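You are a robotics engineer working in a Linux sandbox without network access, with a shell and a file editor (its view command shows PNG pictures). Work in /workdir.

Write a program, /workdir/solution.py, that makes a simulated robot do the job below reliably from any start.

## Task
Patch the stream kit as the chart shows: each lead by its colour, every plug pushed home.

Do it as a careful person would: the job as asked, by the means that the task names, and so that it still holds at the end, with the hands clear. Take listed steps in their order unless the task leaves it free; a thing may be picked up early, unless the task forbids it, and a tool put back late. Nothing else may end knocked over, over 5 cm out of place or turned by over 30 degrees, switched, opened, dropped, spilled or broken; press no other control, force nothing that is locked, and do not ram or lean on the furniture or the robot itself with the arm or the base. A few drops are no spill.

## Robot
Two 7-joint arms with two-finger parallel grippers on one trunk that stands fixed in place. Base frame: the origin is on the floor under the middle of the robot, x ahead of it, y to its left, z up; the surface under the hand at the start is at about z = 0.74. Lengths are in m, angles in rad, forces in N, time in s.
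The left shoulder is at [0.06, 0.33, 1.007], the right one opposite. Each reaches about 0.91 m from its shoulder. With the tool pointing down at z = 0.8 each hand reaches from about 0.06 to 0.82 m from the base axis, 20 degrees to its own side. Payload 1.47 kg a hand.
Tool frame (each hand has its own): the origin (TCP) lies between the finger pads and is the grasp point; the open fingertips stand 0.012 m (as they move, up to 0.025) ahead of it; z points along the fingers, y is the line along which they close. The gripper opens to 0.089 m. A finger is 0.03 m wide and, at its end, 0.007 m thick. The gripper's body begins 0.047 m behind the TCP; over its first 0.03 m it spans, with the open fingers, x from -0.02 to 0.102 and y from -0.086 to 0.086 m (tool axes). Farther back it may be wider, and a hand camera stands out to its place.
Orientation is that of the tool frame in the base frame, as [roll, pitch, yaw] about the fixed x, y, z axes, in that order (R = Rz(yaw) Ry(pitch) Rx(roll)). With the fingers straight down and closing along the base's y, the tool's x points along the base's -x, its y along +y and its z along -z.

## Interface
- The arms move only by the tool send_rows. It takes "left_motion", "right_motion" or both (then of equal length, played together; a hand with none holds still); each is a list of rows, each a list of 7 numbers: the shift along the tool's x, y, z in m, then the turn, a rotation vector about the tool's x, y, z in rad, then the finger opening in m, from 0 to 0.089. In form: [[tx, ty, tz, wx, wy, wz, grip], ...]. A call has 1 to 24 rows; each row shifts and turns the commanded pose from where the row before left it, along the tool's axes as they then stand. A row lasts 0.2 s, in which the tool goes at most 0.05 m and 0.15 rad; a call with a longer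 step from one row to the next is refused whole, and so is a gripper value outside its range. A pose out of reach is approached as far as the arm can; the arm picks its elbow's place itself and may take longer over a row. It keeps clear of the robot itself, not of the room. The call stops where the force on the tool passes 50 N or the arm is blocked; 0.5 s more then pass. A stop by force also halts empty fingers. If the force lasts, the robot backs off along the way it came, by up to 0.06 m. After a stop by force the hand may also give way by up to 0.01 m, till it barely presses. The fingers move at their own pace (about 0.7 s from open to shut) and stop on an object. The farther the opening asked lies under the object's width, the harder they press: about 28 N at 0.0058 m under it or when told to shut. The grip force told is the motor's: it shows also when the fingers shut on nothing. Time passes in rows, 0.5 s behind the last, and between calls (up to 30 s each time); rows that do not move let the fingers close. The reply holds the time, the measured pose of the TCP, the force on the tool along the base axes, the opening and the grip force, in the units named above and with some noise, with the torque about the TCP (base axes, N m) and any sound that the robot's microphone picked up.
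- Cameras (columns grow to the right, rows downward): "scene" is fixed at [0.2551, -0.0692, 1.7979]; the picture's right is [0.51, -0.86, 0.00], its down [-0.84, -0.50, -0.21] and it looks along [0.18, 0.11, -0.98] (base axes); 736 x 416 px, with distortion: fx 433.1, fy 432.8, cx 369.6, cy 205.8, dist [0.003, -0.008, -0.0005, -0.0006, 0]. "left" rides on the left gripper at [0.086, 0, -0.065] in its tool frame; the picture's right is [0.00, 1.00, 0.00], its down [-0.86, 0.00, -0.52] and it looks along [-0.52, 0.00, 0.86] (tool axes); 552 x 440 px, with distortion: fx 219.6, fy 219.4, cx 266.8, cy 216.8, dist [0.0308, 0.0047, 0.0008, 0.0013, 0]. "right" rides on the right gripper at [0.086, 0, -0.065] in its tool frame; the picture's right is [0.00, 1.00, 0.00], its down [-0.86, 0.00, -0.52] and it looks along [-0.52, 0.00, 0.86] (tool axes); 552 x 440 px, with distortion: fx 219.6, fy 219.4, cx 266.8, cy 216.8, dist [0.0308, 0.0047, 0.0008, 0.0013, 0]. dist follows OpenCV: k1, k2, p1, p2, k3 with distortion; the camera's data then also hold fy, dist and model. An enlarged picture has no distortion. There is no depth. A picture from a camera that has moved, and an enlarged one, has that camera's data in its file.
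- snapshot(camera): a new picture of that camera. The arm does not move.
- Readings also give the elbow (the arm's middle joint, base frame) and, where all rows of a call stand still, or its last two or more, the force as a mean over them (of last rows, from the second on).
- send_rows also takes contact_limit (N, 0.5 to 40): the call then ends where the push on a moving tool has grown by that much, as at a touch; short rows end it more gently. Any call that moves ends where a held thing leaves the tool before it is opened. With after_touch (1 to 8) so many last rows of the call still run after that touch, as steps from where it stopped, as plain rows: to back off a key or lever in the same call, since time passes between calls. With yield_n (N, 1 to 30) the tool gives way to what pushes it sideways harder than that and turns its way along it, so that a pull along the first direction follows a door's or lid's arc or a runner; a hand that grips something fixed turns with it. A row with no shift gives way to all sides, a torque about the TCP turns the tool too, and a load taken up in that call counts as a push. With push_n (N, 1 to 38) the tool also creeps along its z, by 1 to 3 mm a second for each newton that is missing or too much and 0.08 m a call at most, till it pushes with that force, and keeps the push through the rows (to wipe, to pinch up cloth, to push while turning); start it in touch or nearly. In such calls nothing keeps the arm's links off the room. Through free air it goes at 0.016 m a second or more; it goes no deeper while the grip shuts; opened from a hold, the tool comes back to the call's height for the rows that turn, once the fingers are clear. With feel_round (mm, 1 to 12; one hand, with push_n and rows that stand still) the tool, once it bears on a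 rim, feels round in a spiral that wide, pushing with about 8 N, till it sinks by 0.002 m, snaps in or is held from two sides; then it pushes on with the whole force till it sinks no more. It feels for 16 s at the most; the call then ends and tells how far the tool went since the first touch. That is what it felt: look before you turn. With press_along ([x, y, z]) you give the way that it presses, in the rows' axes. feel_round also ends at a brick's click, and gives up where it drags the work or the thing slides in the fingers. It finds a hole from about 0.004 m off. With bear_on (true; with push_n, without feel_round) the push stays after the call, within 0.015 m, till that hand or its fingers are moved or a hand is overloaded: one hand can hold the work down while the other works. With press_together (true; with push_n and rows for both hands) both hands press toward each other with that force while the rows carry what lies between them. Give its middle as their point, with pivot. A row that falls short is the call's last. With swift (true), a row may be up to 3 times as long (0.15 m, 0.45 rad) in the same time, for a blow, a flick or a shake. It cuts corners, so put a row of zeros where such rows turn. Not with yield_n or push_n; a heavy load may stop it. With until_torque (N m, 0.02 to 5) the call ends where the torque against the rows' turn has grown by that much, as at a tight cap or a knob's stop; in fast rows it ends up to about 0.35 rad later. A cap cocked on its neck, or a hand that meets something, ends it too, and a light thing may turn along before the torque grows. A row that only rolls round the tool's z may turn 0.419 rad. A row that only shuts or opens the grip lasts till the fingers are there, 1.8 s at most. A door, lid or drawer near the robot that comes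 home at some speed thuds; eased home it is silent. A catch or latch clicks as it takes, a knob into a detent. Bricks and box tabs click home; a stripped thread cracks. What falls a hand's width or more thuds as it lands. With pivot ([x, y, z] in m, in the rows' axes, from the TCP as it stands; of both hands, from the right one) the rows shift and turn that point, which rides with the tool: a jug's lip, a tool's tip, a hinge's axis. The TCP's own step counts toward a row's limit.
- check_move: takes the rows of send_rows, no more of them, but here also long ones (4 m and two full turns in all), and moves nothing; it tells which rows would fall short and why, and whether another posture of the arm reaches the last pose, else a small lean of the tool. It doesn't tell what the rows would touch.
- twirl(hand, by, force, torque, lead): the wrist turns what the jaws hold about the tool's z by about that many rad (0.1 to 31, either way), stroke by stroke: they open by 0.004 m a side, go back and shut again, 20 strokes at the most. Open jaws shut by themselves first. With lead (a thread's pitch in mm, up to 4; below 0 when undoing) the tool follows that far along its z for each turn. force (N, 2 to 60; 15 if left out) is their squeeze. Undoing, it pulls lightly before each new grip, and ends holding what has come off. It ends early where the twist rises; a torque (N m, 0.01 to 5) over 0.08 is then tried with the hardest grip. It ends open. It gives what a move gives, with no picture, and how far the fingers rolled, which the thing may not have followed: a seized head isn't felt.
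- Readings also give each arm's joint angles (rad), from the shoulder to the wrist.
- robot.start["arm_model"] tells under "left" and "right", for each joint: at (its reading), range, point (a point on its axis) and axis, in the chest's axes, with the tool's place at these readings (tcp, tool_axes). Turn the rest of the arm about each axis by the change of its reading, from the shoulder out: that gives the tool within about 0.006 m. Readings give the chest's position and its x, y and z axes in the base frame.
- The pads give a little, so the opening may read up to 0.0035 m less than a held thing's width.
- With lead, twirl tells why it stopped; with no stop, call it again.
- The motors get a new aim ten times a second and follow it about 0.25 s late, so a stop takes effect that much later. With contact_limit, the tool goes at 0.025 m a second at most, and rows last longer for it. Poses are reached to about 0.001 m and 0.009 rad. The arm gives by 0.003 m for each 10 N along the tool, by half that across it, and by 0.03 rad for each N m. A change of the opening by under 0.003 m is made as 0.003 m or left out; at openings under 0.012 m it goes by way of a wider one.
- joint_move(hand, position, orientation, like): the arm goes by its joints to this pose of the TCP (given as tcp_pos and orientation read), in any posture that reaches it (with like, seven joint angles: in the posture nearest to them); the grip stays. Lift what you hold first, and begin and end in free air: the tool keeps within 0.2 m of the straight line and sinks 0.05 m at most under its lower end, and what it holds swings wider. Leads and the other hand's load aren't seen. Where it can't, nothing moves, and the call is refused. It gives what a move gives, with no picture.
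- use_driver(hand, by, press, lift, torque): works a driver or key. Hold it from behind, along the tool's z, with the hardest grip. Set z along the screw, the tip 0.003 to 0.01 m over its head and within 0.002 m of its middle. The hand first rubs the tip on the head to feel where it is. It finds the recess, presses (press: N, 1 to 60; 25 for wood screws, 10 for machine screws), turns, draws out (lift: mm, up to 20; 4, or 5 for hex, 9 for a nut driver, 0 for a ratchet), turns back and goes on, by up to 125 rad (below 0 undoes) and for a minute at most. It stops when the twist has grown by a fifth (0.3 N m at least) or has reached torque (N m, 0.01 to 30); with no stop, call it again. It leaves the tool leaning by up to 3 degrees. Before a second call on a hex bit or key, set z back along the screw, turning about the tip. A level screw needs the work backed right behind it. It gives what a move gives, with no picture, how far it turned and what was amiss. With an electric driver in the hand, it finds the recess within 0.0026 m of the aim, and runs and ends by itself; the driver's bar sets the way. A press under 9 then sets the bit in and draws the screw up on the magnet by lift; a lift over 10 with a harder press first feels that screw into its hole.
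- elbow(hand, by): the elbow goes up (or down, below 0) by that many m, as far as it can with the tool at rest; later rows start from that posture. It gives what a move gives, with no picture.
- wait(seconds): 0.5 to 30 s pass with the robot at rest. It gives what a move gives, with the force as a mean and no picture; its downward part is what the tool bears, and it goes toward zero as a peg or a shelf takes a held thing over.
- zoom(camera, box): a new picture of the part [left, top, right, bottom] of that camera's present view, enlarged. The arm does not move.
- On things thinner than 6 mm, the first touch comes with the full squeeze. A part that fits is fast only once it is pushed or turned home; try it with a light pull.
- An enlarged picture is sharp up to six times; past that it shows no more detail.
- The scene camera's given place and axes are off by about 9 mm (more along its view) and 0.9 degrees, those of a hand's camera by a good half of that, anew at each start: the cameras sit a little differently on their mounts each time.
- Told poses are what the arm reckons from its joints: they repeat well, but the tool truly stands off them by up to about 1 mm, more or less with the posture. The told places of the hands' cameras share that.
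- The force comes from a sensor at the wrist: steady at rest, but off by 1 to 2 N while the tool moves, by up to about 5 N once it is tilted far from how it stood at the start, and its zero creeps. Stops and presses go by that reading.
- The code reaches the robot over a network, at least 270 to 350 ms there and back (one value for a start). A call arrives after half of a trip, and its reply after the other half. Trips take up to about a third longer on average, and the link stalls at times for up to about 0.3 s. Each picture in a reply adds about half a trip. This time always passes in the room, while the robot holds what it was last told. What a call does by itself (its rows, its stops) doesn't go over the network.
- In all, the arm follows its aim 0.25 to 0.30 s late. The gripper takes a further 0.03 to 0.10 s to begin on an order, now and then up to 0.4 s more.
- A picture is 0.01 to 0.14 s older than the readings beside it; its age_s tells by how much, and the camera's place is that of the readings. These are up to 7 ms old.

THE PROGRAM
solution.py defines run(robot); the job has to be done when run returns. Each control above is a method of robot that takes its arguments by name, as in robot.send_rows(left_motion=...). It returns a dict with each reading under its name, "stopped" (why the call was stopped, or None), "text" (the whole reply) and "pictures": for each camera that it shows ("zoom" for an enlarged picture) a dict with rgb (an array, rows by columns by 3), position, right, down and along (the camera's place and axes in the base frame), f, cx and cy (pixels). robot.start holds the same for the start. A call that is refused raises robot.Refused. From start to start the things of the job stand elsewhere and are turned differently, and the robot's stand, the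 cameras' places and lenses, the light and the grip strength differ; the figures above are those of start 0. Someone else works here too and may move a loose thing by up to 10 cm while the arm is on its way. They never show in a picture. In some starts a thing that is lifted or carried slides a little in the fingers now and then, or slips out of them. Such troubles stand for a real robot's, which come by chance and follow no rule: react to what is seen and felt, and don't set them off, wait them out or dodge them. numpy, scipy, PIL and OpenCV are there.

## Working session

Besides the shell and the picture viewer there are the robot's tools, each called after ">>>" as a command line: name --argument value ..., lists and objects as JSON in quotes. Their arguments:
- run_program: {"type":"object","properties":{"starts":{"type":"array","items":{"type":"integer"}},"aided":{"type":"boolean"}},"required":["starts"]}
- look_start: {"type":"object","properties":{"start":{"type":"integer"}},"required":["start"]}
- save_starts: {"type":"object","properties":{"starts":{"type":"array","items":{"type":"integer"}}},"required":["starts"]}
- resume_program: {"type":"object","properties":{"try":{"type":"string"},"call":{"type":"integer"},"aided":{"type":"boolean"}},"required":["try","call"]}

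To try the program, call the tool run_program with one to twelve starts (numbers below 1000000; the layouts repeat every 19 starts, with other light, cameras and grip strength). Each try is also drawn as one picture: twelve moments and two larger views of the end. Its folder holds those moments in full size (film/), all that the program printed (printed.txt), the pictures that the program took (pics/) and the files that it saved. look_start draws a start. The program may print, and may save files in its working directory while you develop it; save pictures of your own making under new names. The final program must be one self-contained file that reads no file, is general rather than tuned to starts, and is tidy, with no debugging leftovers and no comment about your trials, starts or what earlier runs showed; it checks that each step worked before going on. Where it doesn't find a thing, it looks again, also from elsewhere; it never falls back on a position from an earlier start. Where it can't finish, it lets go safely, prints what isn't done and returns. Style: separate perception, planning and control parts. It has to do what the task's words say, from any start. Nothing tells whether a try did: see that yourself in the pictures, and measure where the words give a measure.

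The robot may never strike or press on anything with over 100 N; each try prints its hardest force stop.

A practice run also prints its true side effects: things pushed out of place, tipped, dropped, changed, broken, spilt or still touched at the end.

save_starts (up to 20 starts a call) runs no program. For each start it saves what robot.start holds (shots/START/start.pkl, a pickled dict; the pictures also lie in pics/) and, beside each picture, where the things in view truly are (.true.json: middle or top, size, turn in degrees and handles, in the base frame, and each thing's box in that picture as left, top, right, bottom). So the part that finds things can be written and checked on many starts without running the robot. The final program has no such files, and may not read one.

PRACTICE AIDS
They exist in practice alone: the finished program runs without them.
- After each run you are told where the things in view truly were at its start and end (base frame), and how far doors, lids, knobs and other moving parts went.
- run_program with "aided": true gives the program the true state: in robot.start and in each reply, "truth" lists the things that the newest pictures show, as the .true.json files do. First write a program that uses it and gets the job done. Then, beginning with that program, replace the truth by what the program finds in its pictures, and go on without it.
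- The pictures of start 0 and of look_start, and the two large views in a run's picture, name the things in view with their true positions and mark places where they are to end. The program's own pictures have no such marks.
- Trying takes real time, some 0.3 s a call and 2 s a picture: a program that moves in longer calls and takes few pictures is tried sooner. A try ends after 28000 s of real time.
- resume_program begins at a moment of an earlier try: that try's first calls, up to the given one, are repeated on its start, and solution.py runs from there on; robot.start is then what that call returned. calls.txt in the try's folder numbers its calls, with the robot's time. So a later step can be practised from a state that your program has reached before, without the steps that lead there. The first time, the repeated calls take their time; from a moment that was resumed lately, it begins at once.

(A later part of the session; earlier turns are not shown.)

```bash
cd /workdir; wc -l src/*; cat src/1_head.py src/2_see.py
```

```text
  226 src/1_head.py
  378 src/2_see.py
  103 src/3_hold.py
  486 src/4_plan.py
  650 src/5_ctrl.py
 1843 total
"""Patch the stream kit: each lead goes into the two sockets that the chart names for its colour.

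The hand cameras find the kit and are calibrated on its sockets. The sockets are then served from
right to left, so that the hand never leans over a finished plug and no finished cord spans a free
socket. A plug is taken from behind with the hand slanting down, turned upright, measured in the
fingers, felt into its socket and pushed home.
"""
from dataclasses import dataclass, replace
from functools import cached_property
from itertools import islice, product

import cv2
import numpy as np
from scipy.optimize import least_squares
from scipy.spatial.transform import Rotation
import sys; sys.path.insert(0, '/workdir/dev'); from dbg import Proxy, note, say  #D

# ======================================================================================
# The job, and the shapes of the kit, the plugs and the hand
# ======================================================================================

MM = 0.001
DEG = np.pi / 180
UP = np.array([0.0, 0.0, 1.0])

PATCH_CHART = {
    "red": ("STAGE CAM OUT", "SWITCHER IN 2"),
    "blue": ("CROWD CAM OUT", "SWITCHER IN 3"),
    "yellow": ("SWITCHER PGM", "ENCODER IN"),
    "green": ("SWITCHER VIEW", "SCREEN IN"),
    "purple": ("ENCODER NET", "MODEM NET"),
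}

# Kit frame, in mm: origin in the mouth of ENCODER IN, x to the back, y along the row, z up.
SOCKET_Y = {
    "MODEM NET": -257, "SCREEN IN": -147.3, "ENCODER NET": -44, "ENCODER IN": 0,
    "SWITCHER VIEW": 98, "SWITCHER PGM": 138, "SWITCHER AUX": 178, "SWITCHER IN 3": 218,
    "SWITCHER IN 2": 258, "SWITCHER IN 1": 298, "CROWD CAM OUT": 413.5, "STAGE CAM OUT": 544.5,
}
TABLE_HEIGHT = 0.74
DEVICE_HEIGHT = 45 * MM
ENCODER = (-30, 80, -69, 25, -45, 0)
KIT_SOLIDS = [  # x from, to, y from, to, z from, to
    (-30, 80, -290, -224, -45, 0), (-30, 80, -181, -114, -45, 0), ENCODER,
    (-30, 80, 70, 326, -45, 0), (-30, 80, 370, 457, -45, 0), (-30, 80, 501, 588, -45, 0),
    (64, 77, -206, -90, 0, 92),
    *[(65, 73, y - 4, y + 4, 0, 70) for y in (-277, -237, 383, 444, 514, 575)],
]
CHART_FOOT, CHART_LEAN, CHART_TOP = 85 * MM, 0.3, 225 * MM

# Hue range (degrees) and least saturation of each lead.
COLOURS = {"red": (-14, 20, 0.52), "yellow": (36, 66, 0.64), "green": (84, 150, 0.38),
           "blue": (192, 238, 0.36), "purple": (250, 312, 0.24)}

GRIP_RADIUS = 7.5 * MM
GRIP_LENGTH = 30 * MM
BOOT_LENGTH = 10 * MM
PINCH = 7 * MM  # where along a plug the pads hold it
CORD_RADIUS = 2.3 * MM
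CORD_LENGTH = 0.42
NOSE = (8.0, 11.7)  # the sides of a keyed plug's nose, in mm


@dataclass(frozen=True)
class Shape:
    """A kind of plug. Lengths are counted from the rear shoulder of its grip."""
    keyed: bool
    coloured: float
    length: float
    end_width: float


JACK = Shape(keyed=False, coloured=24 * MM, length=60 * MM, end_width=6.35 * MM)
NET = Shape(keyed=True, coloured=30 * MM, length=43 * MM, end_width=np.mean(NOSE) * MM)

FINGER_HEEL = np.array([-15, 0, 24.5]) * MM  # the fingertip's corner away from the camera


def shape_for(socket):
    return NET if socket.endswith("NET") else JACK


def shape_of(colour):
    return shape_for(PATCH_CHART[colour][0])


def hand_boxes(opening):
    """The hand as boxes in the tool frame, mirrored in y. The first two are the finger."""
    g = opening / MM / 2
    return np.array([
        (-15, 15, g, g + 7, -14, 24.5), (-9, 9, g, g + 12, -30, 18.5),
        (-12, 12, g, g + 24, -46, -22), (-8, 8, 0, 54 + 0.8 * g, -62, -38),
        (-31, 31, 0, 54, -90, -46), (-38, 38, 0, 54, -150, -90), (-55, 0, 0, 20, -127, -80),
        (73, 100, 0, 17, -100, -66), (90, 116, 0, 17, -105, -80), (0, 80, 0, 12, -140, -90),
        (-48, 48, 0, 48, -290, -150)]) * MM


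# ======================================================================================
# Geometry
# ======================================================================================

def unit(v):
    return v / np.linalg.norm(v, axis=-1, keepdims=True)


def level(azimuth):
    """The level unit vector with this azimuth."""
    return np.array([np.cos(azimuth), np.sin(azimuth), 0.0])


def azimuth_of(v):
    return np.arctan2(v[1], v[0])


def turn(vector):
    return Rotation.from_rotvec(vector).as_matrix()


def turn_between(a, b):
    """The rotation vector from axes a to axes b, in the axes a."""
    return Rotation.from_matrix(a.T @ b).as_rotvec()


def tool_axes(heading, lean):
    """Fingers down and the camera toward the azimuth heading, then leant to the camera's side."""
    x = np.cos(lean) * level(heading) - np.sin(lean) * UP
    z = -np.sin(lean) * level(heading) - np.cos(lean) * UP
    return np.column_stack([x, np.cross(z, x), z])


def box_corners(boxes):
    return np.array([corner for b in boxes for corner in product(b[0:2], b[2:4], b[4:6])])


def box_distance(points, boxes):
    """Signed distance of each point from the nearest of the boxes."""
    out = np.maximum(boxes[:, 0::2] - points[:, None], points[:, None] - boxes[:, 1::2])
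    return (np.linalg.norm(np.maximum(out, 0), axis=2) + np.minimum(out.max(2), 0)).min(1)


@dataclass(frozen=True)
class Pose:
    p: np.ndarray
    R: np.ndarray

    def place(self, local):
        return self.p + local @ self.R.T

    def local(self, points):
        return (points - self.p) @ self.R

    def shifted(self, by):
        return Pose(self.p + by, self.R)

    def toward(self, other, share):
        return Pose(self.p + share * (other.p - self.p), self.R @ turn(share * turn_between(self.R, other.R)))

    def way_to(self, other, step, angle):
        """Evenly spaced poses up to and including the other."""
        n = 1 + int(max(np.linalg.norm(other.p - self.p) / step,
                        np.linalg.norm(turn_between(self.R, other.R)) / angle))
        return [self.toward(other, (i + 1) / n) for i in range(n)]


class Kit(Pose):
    """Where the row of devices stands."""

    @property
    def table(self):
        return self.p[2] - DEVICE_HEIGHT

    @property
    def yaw(self):
        return azimuth_of(self.R[:, 0])

    def socket(self, name):
        return self.place(np.array([0, SOCKET_Y[name] * MM, 0]))


@dataclass(frozen=True, eq=False)
class Plug:
    """A plug by the middle of its rear shoulder and the direction in which it points."""
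    colour: str
    rear: np.ndarray
    axis: np.ndarray
    score: float = 1.0

    @property
    def shape(self):
        return shape_of(self.colour)

    @property
    def middle(self):
        return self.at(self.shape.coloured / 2)

    @property
    def tip(self):
        return self.at(self.shape.length)

    def at(self, s):
        return self.rear + np.multiply.outer(s, self.axis)

    def distance(self, points, start, end):
        """How far the points are from this stretch of the plug's axis."""
        return np.linalg.norm(points - self.at(np.clip((points - self.rear) @ self.axis, start, end)), axis=-1)

    def stands_at(self, socket):
        return self.axis[2] < -0.9 and self.distance(socket, 0, self.shape.length) < 6 * MM

    def pivoted(self, rotation, s):
        """The plug turned by this rotation vector about the point s along it."""
        axis = turn(rotation) @ self.axis
        return replace(self, rear=self.at(s) - s * axis, axis=axis)

    def centred(self):
        """A plug that is given in the tool frame, set midway between the fingers."""
        axis = unit(self.axis * [1, 0, 1])
        return Plug(self.colour, self.at(PINCH) * [1, 0, 1] - PINCH * axis, axis)

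    def seen_from(self, pose):
        return replace(self, rear=pose.local(self.rear), axis=self.axis @ pose.R)

    def carried_by(self, pose):
        return replace(self, rear=pose.place(self.rear), axis=pose.R @ self.axis)


# ======================================================================================
# Perception
# ======================================================================================

def camera_pose(picture):
    return Pose(np.array(picture["position"]), np.column_stack([picture[k] for k in ("right", "down", "along")]))


def corrected(camera, correction):
    return Pose(camera.place(correction[:3]), camera.R @ turn(correction[3:]))


def pick_up(image, uv, outside=0.0):
    """The image's values at these pixel places, for any shape of array."""
    flat = uv.reshape(-1, 2).astype(np.float32)
    grid = np.resize(flat, (len(flat) // 1000 + 1, 1000, 2))
    values = cv2.remap(image, grid, None, cv2.INTER_LINEAR, borderValue=(outside,) * 3)
    return values.reshape(-1, *image.shape[2:])[:len(flat)].reshape(uv.shape[:-1] + image.shape[2:])


class View:
    """A picture without distortion, with the place of its camera."""

    def __init__(self, picture, correction):
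        self.rgb = np.ascontiguousarray(picture["rgb"])
        self.told = camera_pose(picture)
        self.camera = corrected(self.told, correction)
        self.f = picture["f"]
        self.centre = np.array([picture["cx"], picture["cy"]])
        self._insides = {}

    def project(self, points):
        """Pixel places of the points, and the size of a pixel at each."""
        local = self.camera.local(points)
        pixel = np.maximum(local[..., 2], 0.01) / self.f
        return self.centre + local[..., :2] / pixel[..., None], pixel

    def shows(self, points, border=0):
        uv = self.project(points)[0]
        return np.all((uv > border) & (uv < np.array(self.rgb.shape[1::-1]) - 1 - border), axis=-1)

    def onto(self, uv, z):
        """Where the rays through these pixels reach the height z."""
        rays = np.concatenate([(uv - self.centre) / self.f, np.ones_like(uv[..., :1])], -1) @ self.camera.R.T
        return self.camera.p + rays * ((z - self.camera.p[2]) / np.minimum(rays[..., 2], -0.01))[..., None]

    @cached_property
    def hsv(self):
        return cv2.split(cv2.cvtColor(cv2.GaussianBlur(self.rgb.astype(np.float32), (0, 0), 0.7), cv2.COLOR_RGB2HSV))

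    def mask(self, colour):
        hue, saturation, value = self.hsv
        low, high, least = COLOURS[colour]
        tinted = (hue - low) % 360 < high - low
        plain = (tinted & (saturation > least) & (saturation * value > 18)).astype(np.uint8)
        window = np.ones((int(self.f / 60) * 2 + 1,) * 2, np.uint8)
        gleam = tinted & (value > 0.95 * cv2.dilate(value * plain, window))
        return plain | (cv2.morphologyEx(plain, cv2.MORPH_CLOSE, window) & gleam)

    def inside(self, colour, kit):
        """For each pixel, how many pixels deep it lies in a lead of this colour (below 0 outside).

        Other cords that lie across it are seen through. The encoder is as blue as the blue lead,
        and is blanked out where the kit is given.
        """
        key = colour, colour == "blue" and kit is not None
        if key not in self._insides:
            mask = self.mask(colour)
            others = cv2.dilate(sum(self.mask(other) for other in COLOURS if other != colour), np.ones((5, 5)))
            window = cv2.getStructuringElement(cv2.MORPH_ELLIPSE, (int(self.f / 55) * 2 + 1,) * 2)
            mask = mask | (cv2.morphologyEx(mask, cv2.MORPH_CLOSE, window) & (others > 0))
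            if key[1]:
                case = kit.place(box_corners([(np.array(ENCODER) + [-3, 3] * 3) * MM]))
                if self.camera.local(case)[:, 2].min() > 0.02:
                    cv2.fillConvexPoly(mask, cv2.convexHull(self.project(case)[0].astype(np.int32)), 0)
            within, without = (np.minimum(cv2.distanceTransform(m, cv2.DIST_L2, 5), 200) for m in (mask, 1 - mask))
            self._insides[key] = within - without + 0.5 - mask
        return self._insides[key]

    def depth_in(self, colour, kit, points):
        """How deep, in metres, each point appears to lie in a lead of this colour."""
        uv, pixel = self.project(points)
        return pick_up(self.inside(colour, kit), uv, outside=-10) * pixel


# ---- The kit ----

HEIGHT_WEIGHT = 3  # how much the table's given height counts, beside one sighting of a socket


def rim_outline(shape):
    """Points on the bright rim of a socket, and the outward normals there."""
    if not shape.keyed:
        normals = np.array([level(a)[:2] for a in np.arange(0, 360, 15) * DEG])
        return 4.15 * MM * normals, normals
    sides = [((s, t), (s, 0)) for s in (-1, 1) for t in np.linspace(-0.8, 0.8, 7)]
    sides += [((t, s), (0, s)) for s in (-1, 1) for t in np.linspace(-0.8, 0.8, 5)]
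    points, normals = np.array(sides).transpose(1, 0, 2)
    return points * [5.1 * MM, 6.9 * MM], normals


def find_socket(view, name, guess, reach):
    """The socket's mouth at the height of the guess, found by its rim, or None."""
    if not view.shows(guess, border=12):
        return None
    cell, across = 0.15 * MM, 0.8 * MM
    n, pad = int(reach / cell), int(9 * MM / cell)
    offsets = np.arange(-n - pad, n + pad + 1) * cell
    ground = guess + np.stack(np.meshgrid(offsets, offsets, [0.0], indexing="ij"), -1)[:, :, 0]
    grey = np.log(view.rgb.mean(2, dtype=np.float32) + 20)
    patch = cv2.remap(grey, view.project(ground)[0].astype(np.float32), None, cv2.INTER_CUBIC,
                      borderMode=cv2.BORDER_REPLICATE)
    patch = cv2.GaussianBlur(patch, (0, 0), 1.0)

    def moved(by):
        return cv2.getRectSubPix(patch, (2 * n + 1,) * 2, tuple(map(float, n + pad + by[::-1] / cell)))

    points, normals = rim_outline(shape_for(name))
    ridge = 0
    for point, normal in zip(points, normals):
        on, outer, inner = moved(point), moved(point + across * normal), moved(point - across * normal)
        ridge += (np.tanh((on - np.maximum(outer, inner)) / 0.04) + (on - (outer + inner) / 2) / 2) / len(points)
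    i, j = np.unravel_index(ridge.argmax(), ridge.shape)
    say('      socket', name, round(float(ridge[i, j]), 2), (np.array([i, j]) - n) * cell / MM)  #D
    if ridge[i, j] < 0.4 or min(i, j) < 2 or max(i, j) > 2 * n - 2:
        return None
    peak = [i + summit(*ridge[i - 1:i + 2, j]), j + summit(*ridge[i, j - 1:j + 2]), n]
    return guess + (np.array(peak) - n) * cell


def summit(before, top, after):
    """Where, between its neighbours, the parabola through three values peaks."""
    return 0.5 * (before - after) / np.minimum(before - 2 * top + after, -1e-9)


def encoder_guesses(view, top):
    """Rough places of ENCODER IN, from blue patches of about the encoder's size, the likeliest first."""
    cell = 2 * MM
    offsets = np.arange(-0.4, 0.4, cell)
    ground = np.stack(np.meshgrid(view.camera.p[0] + offsets, view.camera.p[1] + offsets, [top],
                                  indexing="ij"), -1)[:, :, 0]
    blue = pick_up(view.mask("blue"), view.project(ground)[0])
    blue = cv2.morphologyEx(blue, cv2.MORPH_OPEN, np.ones((4, 4), np.uint8))
    blue = cv2.morphologyEx(blue, cv2.MORPH_CLOSE, np.ones((15, 15), np.uint8))
    blue = cv2.morphologyEx(blue, cv2.MORPH_OPEN, np.ones((21, 21), np.uint8))
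    count, labels = cv2.connectedComponents(blue)
    patches = sorted((ground[labels == i] for i in range(1, count)), key=len, reverse=True)
    middle = np.array(ENCODER).reshape(3, 2).mean(1) * [MM, MM, 0]
    return [patch.mean(0) - middle for patch in patches if len(patch) * cell ** 2 < 0.025]


def adjust(sightings, kit):
    """The kit's place and the camera's correction that best explain the (view, socket, spot) sightings."""
    rays = [unit(view.camera.local(spot)) for view, _, spot in sightings]

    def unpack(x):
        return Kit(kit.p + x[:3], kit.R @ turn(x[3] * UP)), x[4:]

    def misses(x):
        trial, correction = unpack(x)
        off = [np.cross(corrected(view.told, correction).local(trial.socket(name)), ray)
               for (view, name, _), ray in zip(sightings, rays)]
        return np.concatenate([*off, 0.01 * x, [HEIGHT_WEIGHT * (trial.table - TABLE_HEIGHT)]]) / MM

    return unpack(least_squares(misses, np.zeros(10), loss="soft_l1", f_scale=0.3, x_scale=MM).x)


def pinpoint(views, name, guess):
    """The socket's mouth where the rays from these views meet, drawn a little toward the guess."""
    weight, total, seen = np.eye(3), guess.copy(), 0
    for view in views:
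        spot = find_socket(view, name, guess, 4 * MM)
        if spot is not None:
            ray = unit(spot - view.camera.p)
            across = 30 * (np.eye(3) - np.outer(ray, ray))
            weight, total, seen = weight + across, total + across @ spot, seen + 1
    return np.linalg.solve(weight, total), seen


# ---- Leads ----

def in_work_zone(kit, points):
    """Whether a lead can be there: before or on the devices, not in them and not behind them."""
    local = kit.local(points)
    near = (local[:, 0] > -0.40) & (local[:, 0] < 0.045) & (local[:, 1] > -0.55) & (local[:, 1] < 0.95)
    return near & (box_distance(local, np.array(KIT_SOLIDS) * MM) > 0)


def from_posts(kit, filled, points):
    """How far the points are from the plugs that stand in these sockets."""
    posts = [Plug("", kit.socket(name), UP).distance(points, 0, 45 * MM) for name in filled]
    return np.min(posts + [np.ones(points.shape[:-1])], 0)


def spine_pixels(view, colour, kit):
    """Pixels along the middle of everything of this colour, with their depth inside it."""
    inside = view.inside(colour, kit)
    rows, columns = np.nonzero((inside > 0.9) & (inside > cv2.dilate(inside, np.ones((3, 3))) - 0.45))
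    return np.column_stack([columns, rows]).astype(float), inside[rows, columns]


def thick_spots(view, colour, kit, filled):
    """Rough places of this colour's loose plugs from one view, as though they lay on the table."""
    uv, depth = spine_pixels(view, colour, kit)
    points = view.onto(uv, kit.table + GRIP_RADIUS)
    radii = depth * view.project(points)[1]
    local = kit.local(points)
    keep = (radii > 4.3 * MM) & (radii < 16 * MM) & (local[:, 0] < 0.055) & (local[:, 0] > -0.45)
    keep &= from_posts(kit, filled, view.onto(uv, kit.p[2] + 20 * MM)) > 16 * MM
    return spread(points[keep], radii[keep], 25 * MM)


def spread(points, merits, apart):
    """The best points that keep this far from each other."""
    kept = []
    for point in points[np.argsort(-merits)]:
        if all(np.linalg.norm(point - other) > apart for other in kept):
            kept.append(point)
    return kept


def trace(views, colour, kit):
    """Points on this colour's lead, with its radius there, where the views agree on the height."""
    heights = np.r_[np.arange(2, 30, 1.5), np.arange(30, 210, 2.0)] * MM
    found = []
    for view in views:
        uv, depth = spine_pixels(view, colour, kit)
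        every = max(2, len(uv) // 600)
        uv, depth = uv[::every], depth[::every]
        if not len(uv):
            continue
        points = view.onto(uv[:, None], kit.table + heights)
        radii = depth[:, None] * view.project(points)[1]
        votes = [np.clip(other.depth_in(colour, kit, points) / radii + 0.3, 0, 1.3)
                 for other in views if other is not view]
        needed = np.where((heights < 14 * MM) | (len(views) < 3), 0.95, 1.6)
        merit = np.where(sum(votes) > needed, sum(votes) - 2 * heights, 0)
        rows, best = np.arange(len(uv)), merit.argmax(1)
        found.append(np.column_stack([points[rows, best], radii[rows, best]])[merit[rows, best] > 0])
    found = np.concatenate(found + [np.zeros((0, 4))])
    found = found[in_work_zone(kit, found[:, :3]) & (found[:, 3] > 1 * MM) & (found[:, 3] < 16 * MM)]
    return found[:, :3], found[:, 3]


def plug_stencil(shape):
    """Places (along, across, toward the camera) with weights: above 0 where the plug shows its colour."""
    end = shape.coloured / MM
    wide = 10.3 if shape.keyed else 9.0
    stations = np.linspace(3, end - 3, 5)
    groups = [
        (0.30, [(s, side, 4.5) for s in stations for side in (-6, 6)]),
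        (0.10, [(s, side, 6.5) for s in (2.5, end / 2, end - 1.5) for side in (-3, 3)]),
        (0.12, [(s, 0, 0) for s in (-4, -7, -10, -14)]),
        (-0.22, [(s, side, 0) for s in stations for side in (-wide, wide)]),
        (-0.08, [(-4.5, side, 0) for side in (-7, 7)]),
        (-0.08, [(end + 2, side, 6.5) for side in (-3, 3)]),
        (-0.10, [(end + s, 0, 3) for s in (5, 8, 12)])]
    places = np.array([place for _, group in groups for place in group]) * MM
    return places, np.array([weight / len(group) for weight, group in groups for _ in group])


def plug_match(view, colour, kit, rears, axes):
    """How well a plug at each of these poses explains the view, from -1 to 1."""
    places, weights = plug_stencil(shape_of(colour))
    across = unit(np.cross(axes, view.camera.p - rears))
    frames = np.stack([axes, across, np.cross(across, axes)], 1)
    return np.tanh(view.depth_in(colour, kit, rears[:, None] + places @ frames) / (1.0 * MM)) @ weights


def climb(merit, start, spreads, rounds=9):
    """The arguments near the start with the highest merit, by ever narrower random sampling."""
    random = np.random.default_rng(0)
    best, cover = np.array(start, float), np.diag(np.square(spreads))
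    for _ in range(rounds):
        trials = random.multivariate_normal(best, cover, 240)
        elite = trials[np.argsort(-merit(trials))[:24]]
        cover = 0.3 * cover + 0.7 * (elite - best).T @ (elite - best) / len(elite)
        best = elite.mean(0)
    return best, merit(best[None])[0]


def fit_plug(views, kit, guess, shift, rise, swing):
    """The plug near the guess that suits the views best; it may shift, rise and swing by about so much."""
    half = guess.shape.coloured / 2
    across = unit(np.cross(UP + [1e-3, 0, 0], guess.axis))
    swings = np.array([across, np.cross(guess.axis, across)])

    def poses(x):
        axes = unit(guess.axis + x[:, 3:] @ swings)
        return guess.middle + x[:, :3] - half * axes, axes

    def merit(x):
        rears, axes = poses(x)
        lowest = rears[:, 2] + np.minimum(axes[:, 2] * GRIP_LENGTH, 0) - GRIP_RADIUS * np.hypot(*axes.T[:2])
        sunk = np.maximum(kit.table - 0.5 * MM - lowest, 0) / (20 * MM)
        return np.mean([plug_match(view, guess.colour, kit, rears, axes) for view in views], 0) - sunk

    best, score = climb(merit, np.zeros(5), [shift, shift, rise, swing, swing * rise / shift])
    rears, axes = poses(best[None])
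    return Plug(guess.colour, rears[0], axes[0], score)


def settled(views, kit, plug):
    """The plug lying flat on the table, if that suits the views as well."""
    axis, middle = level(azimuth_of(plug.axis)), plug.middle * [1, 1, 0] + (kit.table + GRIP_RADIUS) * UP
    flat = fit_plug(views, kit, Plug(plug.colour, middle - axis * plug.shape.coloured / 2, axis), 1 * MM, 0, 0.03)
    return flat if flat.score > plug.score - 0.012 else plug


def find_plugs(views, colour, kit, points, radii):
    """The plugs of one colour, grown from the thick places of its traced lead."""
    half = shape_of(colour).coloured / 2
    axes = np.array([np.cos(e) * level(a) + np.sin(e) * UP
                     for e in np.array([0, -25, 25, -55, 55, -80, 80]) * DEG for a in np.arange(0, 360, 10) * DEG])
    axes, behind = np.tile(axes, (5, 1)), np.repeat(half + np.linspace(-7, 7, 5) * MM, len(axes))
    thick = radii > 4.3 * MM
    fits = []
    for seed in spread(points[thick], np.minimum(radii[thick], 7 * MM) - 0.05 * points[thick, 2], 9 * MM)[:14]:
        if any(plug.score > 0.65 and plug.distance(seed, 0, 2 * half) < 6 * MM for plug in fits):
            continue
        rears = seed - behind[:, None] * axes
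        best = np.argmax(sum(plug_match(view, colour, kit, rears, axes) for view in views))
        forward = Plug(colour, rears[best], axes[best])
        backward = Plug(colour, forward.at(2 * half), -forward.axis)
        fits += [fit_plug(views, kit, guess, 3 * MM, 3 * MM, 0.15) for guess in (forward, backward)]
    plugs = []
    for plug in sorted(fits, key=lambda fit: -fit.score):
        if plug.score > 0.4 and all(other.distance(plug.middle, 0, 2 * half) > 11 * MM for other in plugs):
            plugs.append(plug)
    return [settled(views, kit, plug) for plug in plugs[:2]]


class Survey:
    """The loose plugs and the cords that some views of one place show."""

    def __init__(self, views, kit, filled):
        self.views, self.kit = views, kit
        self.plugs, self.cords = [], {}
        for colour in COLOURS:
            points, radii = trace(views, colour, kit)
            free = from_posts(kit, filled, points) > 14 * MM
            for plug in find_plugs(views, colour, kit, points[free], radii[free]):
                if from_posts(kit, filled, plug.middle) > 14 * MM:
                    self.plugs.append(plug)
                    points = points[plug.distance(points, -8 * MM, GRIP_LENGTH) > 10 * MM]
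            self.cords[colour] = points[np.unique(np.round(points / (2 * MM)), axis=0, return_index=True)[1]]

    def cord_behind(self, plug, step):
        """Evenly spaced points along the plug's cord, as far as it can be followed."""
        cord, path, course = self.cords[plug.colour], [plug.at(-BOOT_LENGTH)], -plug.axis
        while len(path) * step < CORD_LENGTH / 2:
            offsets = cord - path[-1]
            distances = np.linalg.norm(offsets, axis=1)
            ahead = (distances > step / 2) & (distances < 4 * step) & (offsets @ course > 0.72 * distances)
            if not ahead.any():
                break
            onward = unit(offsets[ahead & (distances < distances[ahead].min() + step)].mean(0))
            path.append(path[-1] + step * onward)
            course = unit(course + 1.5 * onward)


def standing_plug(view, socket, colour):
    """The plug that stands in this socket, or None."""
    def poses(x):
        axes = unit(x * [1, 1, 0] - UP)
        return socket - axes * (GRIP_LENGTH + x[:, 2:]), axes

    def merit(x):
        return plug_match(view, colour, None, *poses(x)) - 6 * np.square(x[:, :2]).sum(1)

    upright = np.arange(-2, 28)[:, None] * MM * UP
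    best, score = climb(merit, upright[merit(upright).argmax()], [0.03, 0.03, 1.5 * MM])
    rears, axes = poses(best[None])
    say('      standing', colour, round(score, 2), best * [57, 57, 1000])  #D
    return Plug(colour, rears[0], axes[0], score) if score > 0.35 else None
```

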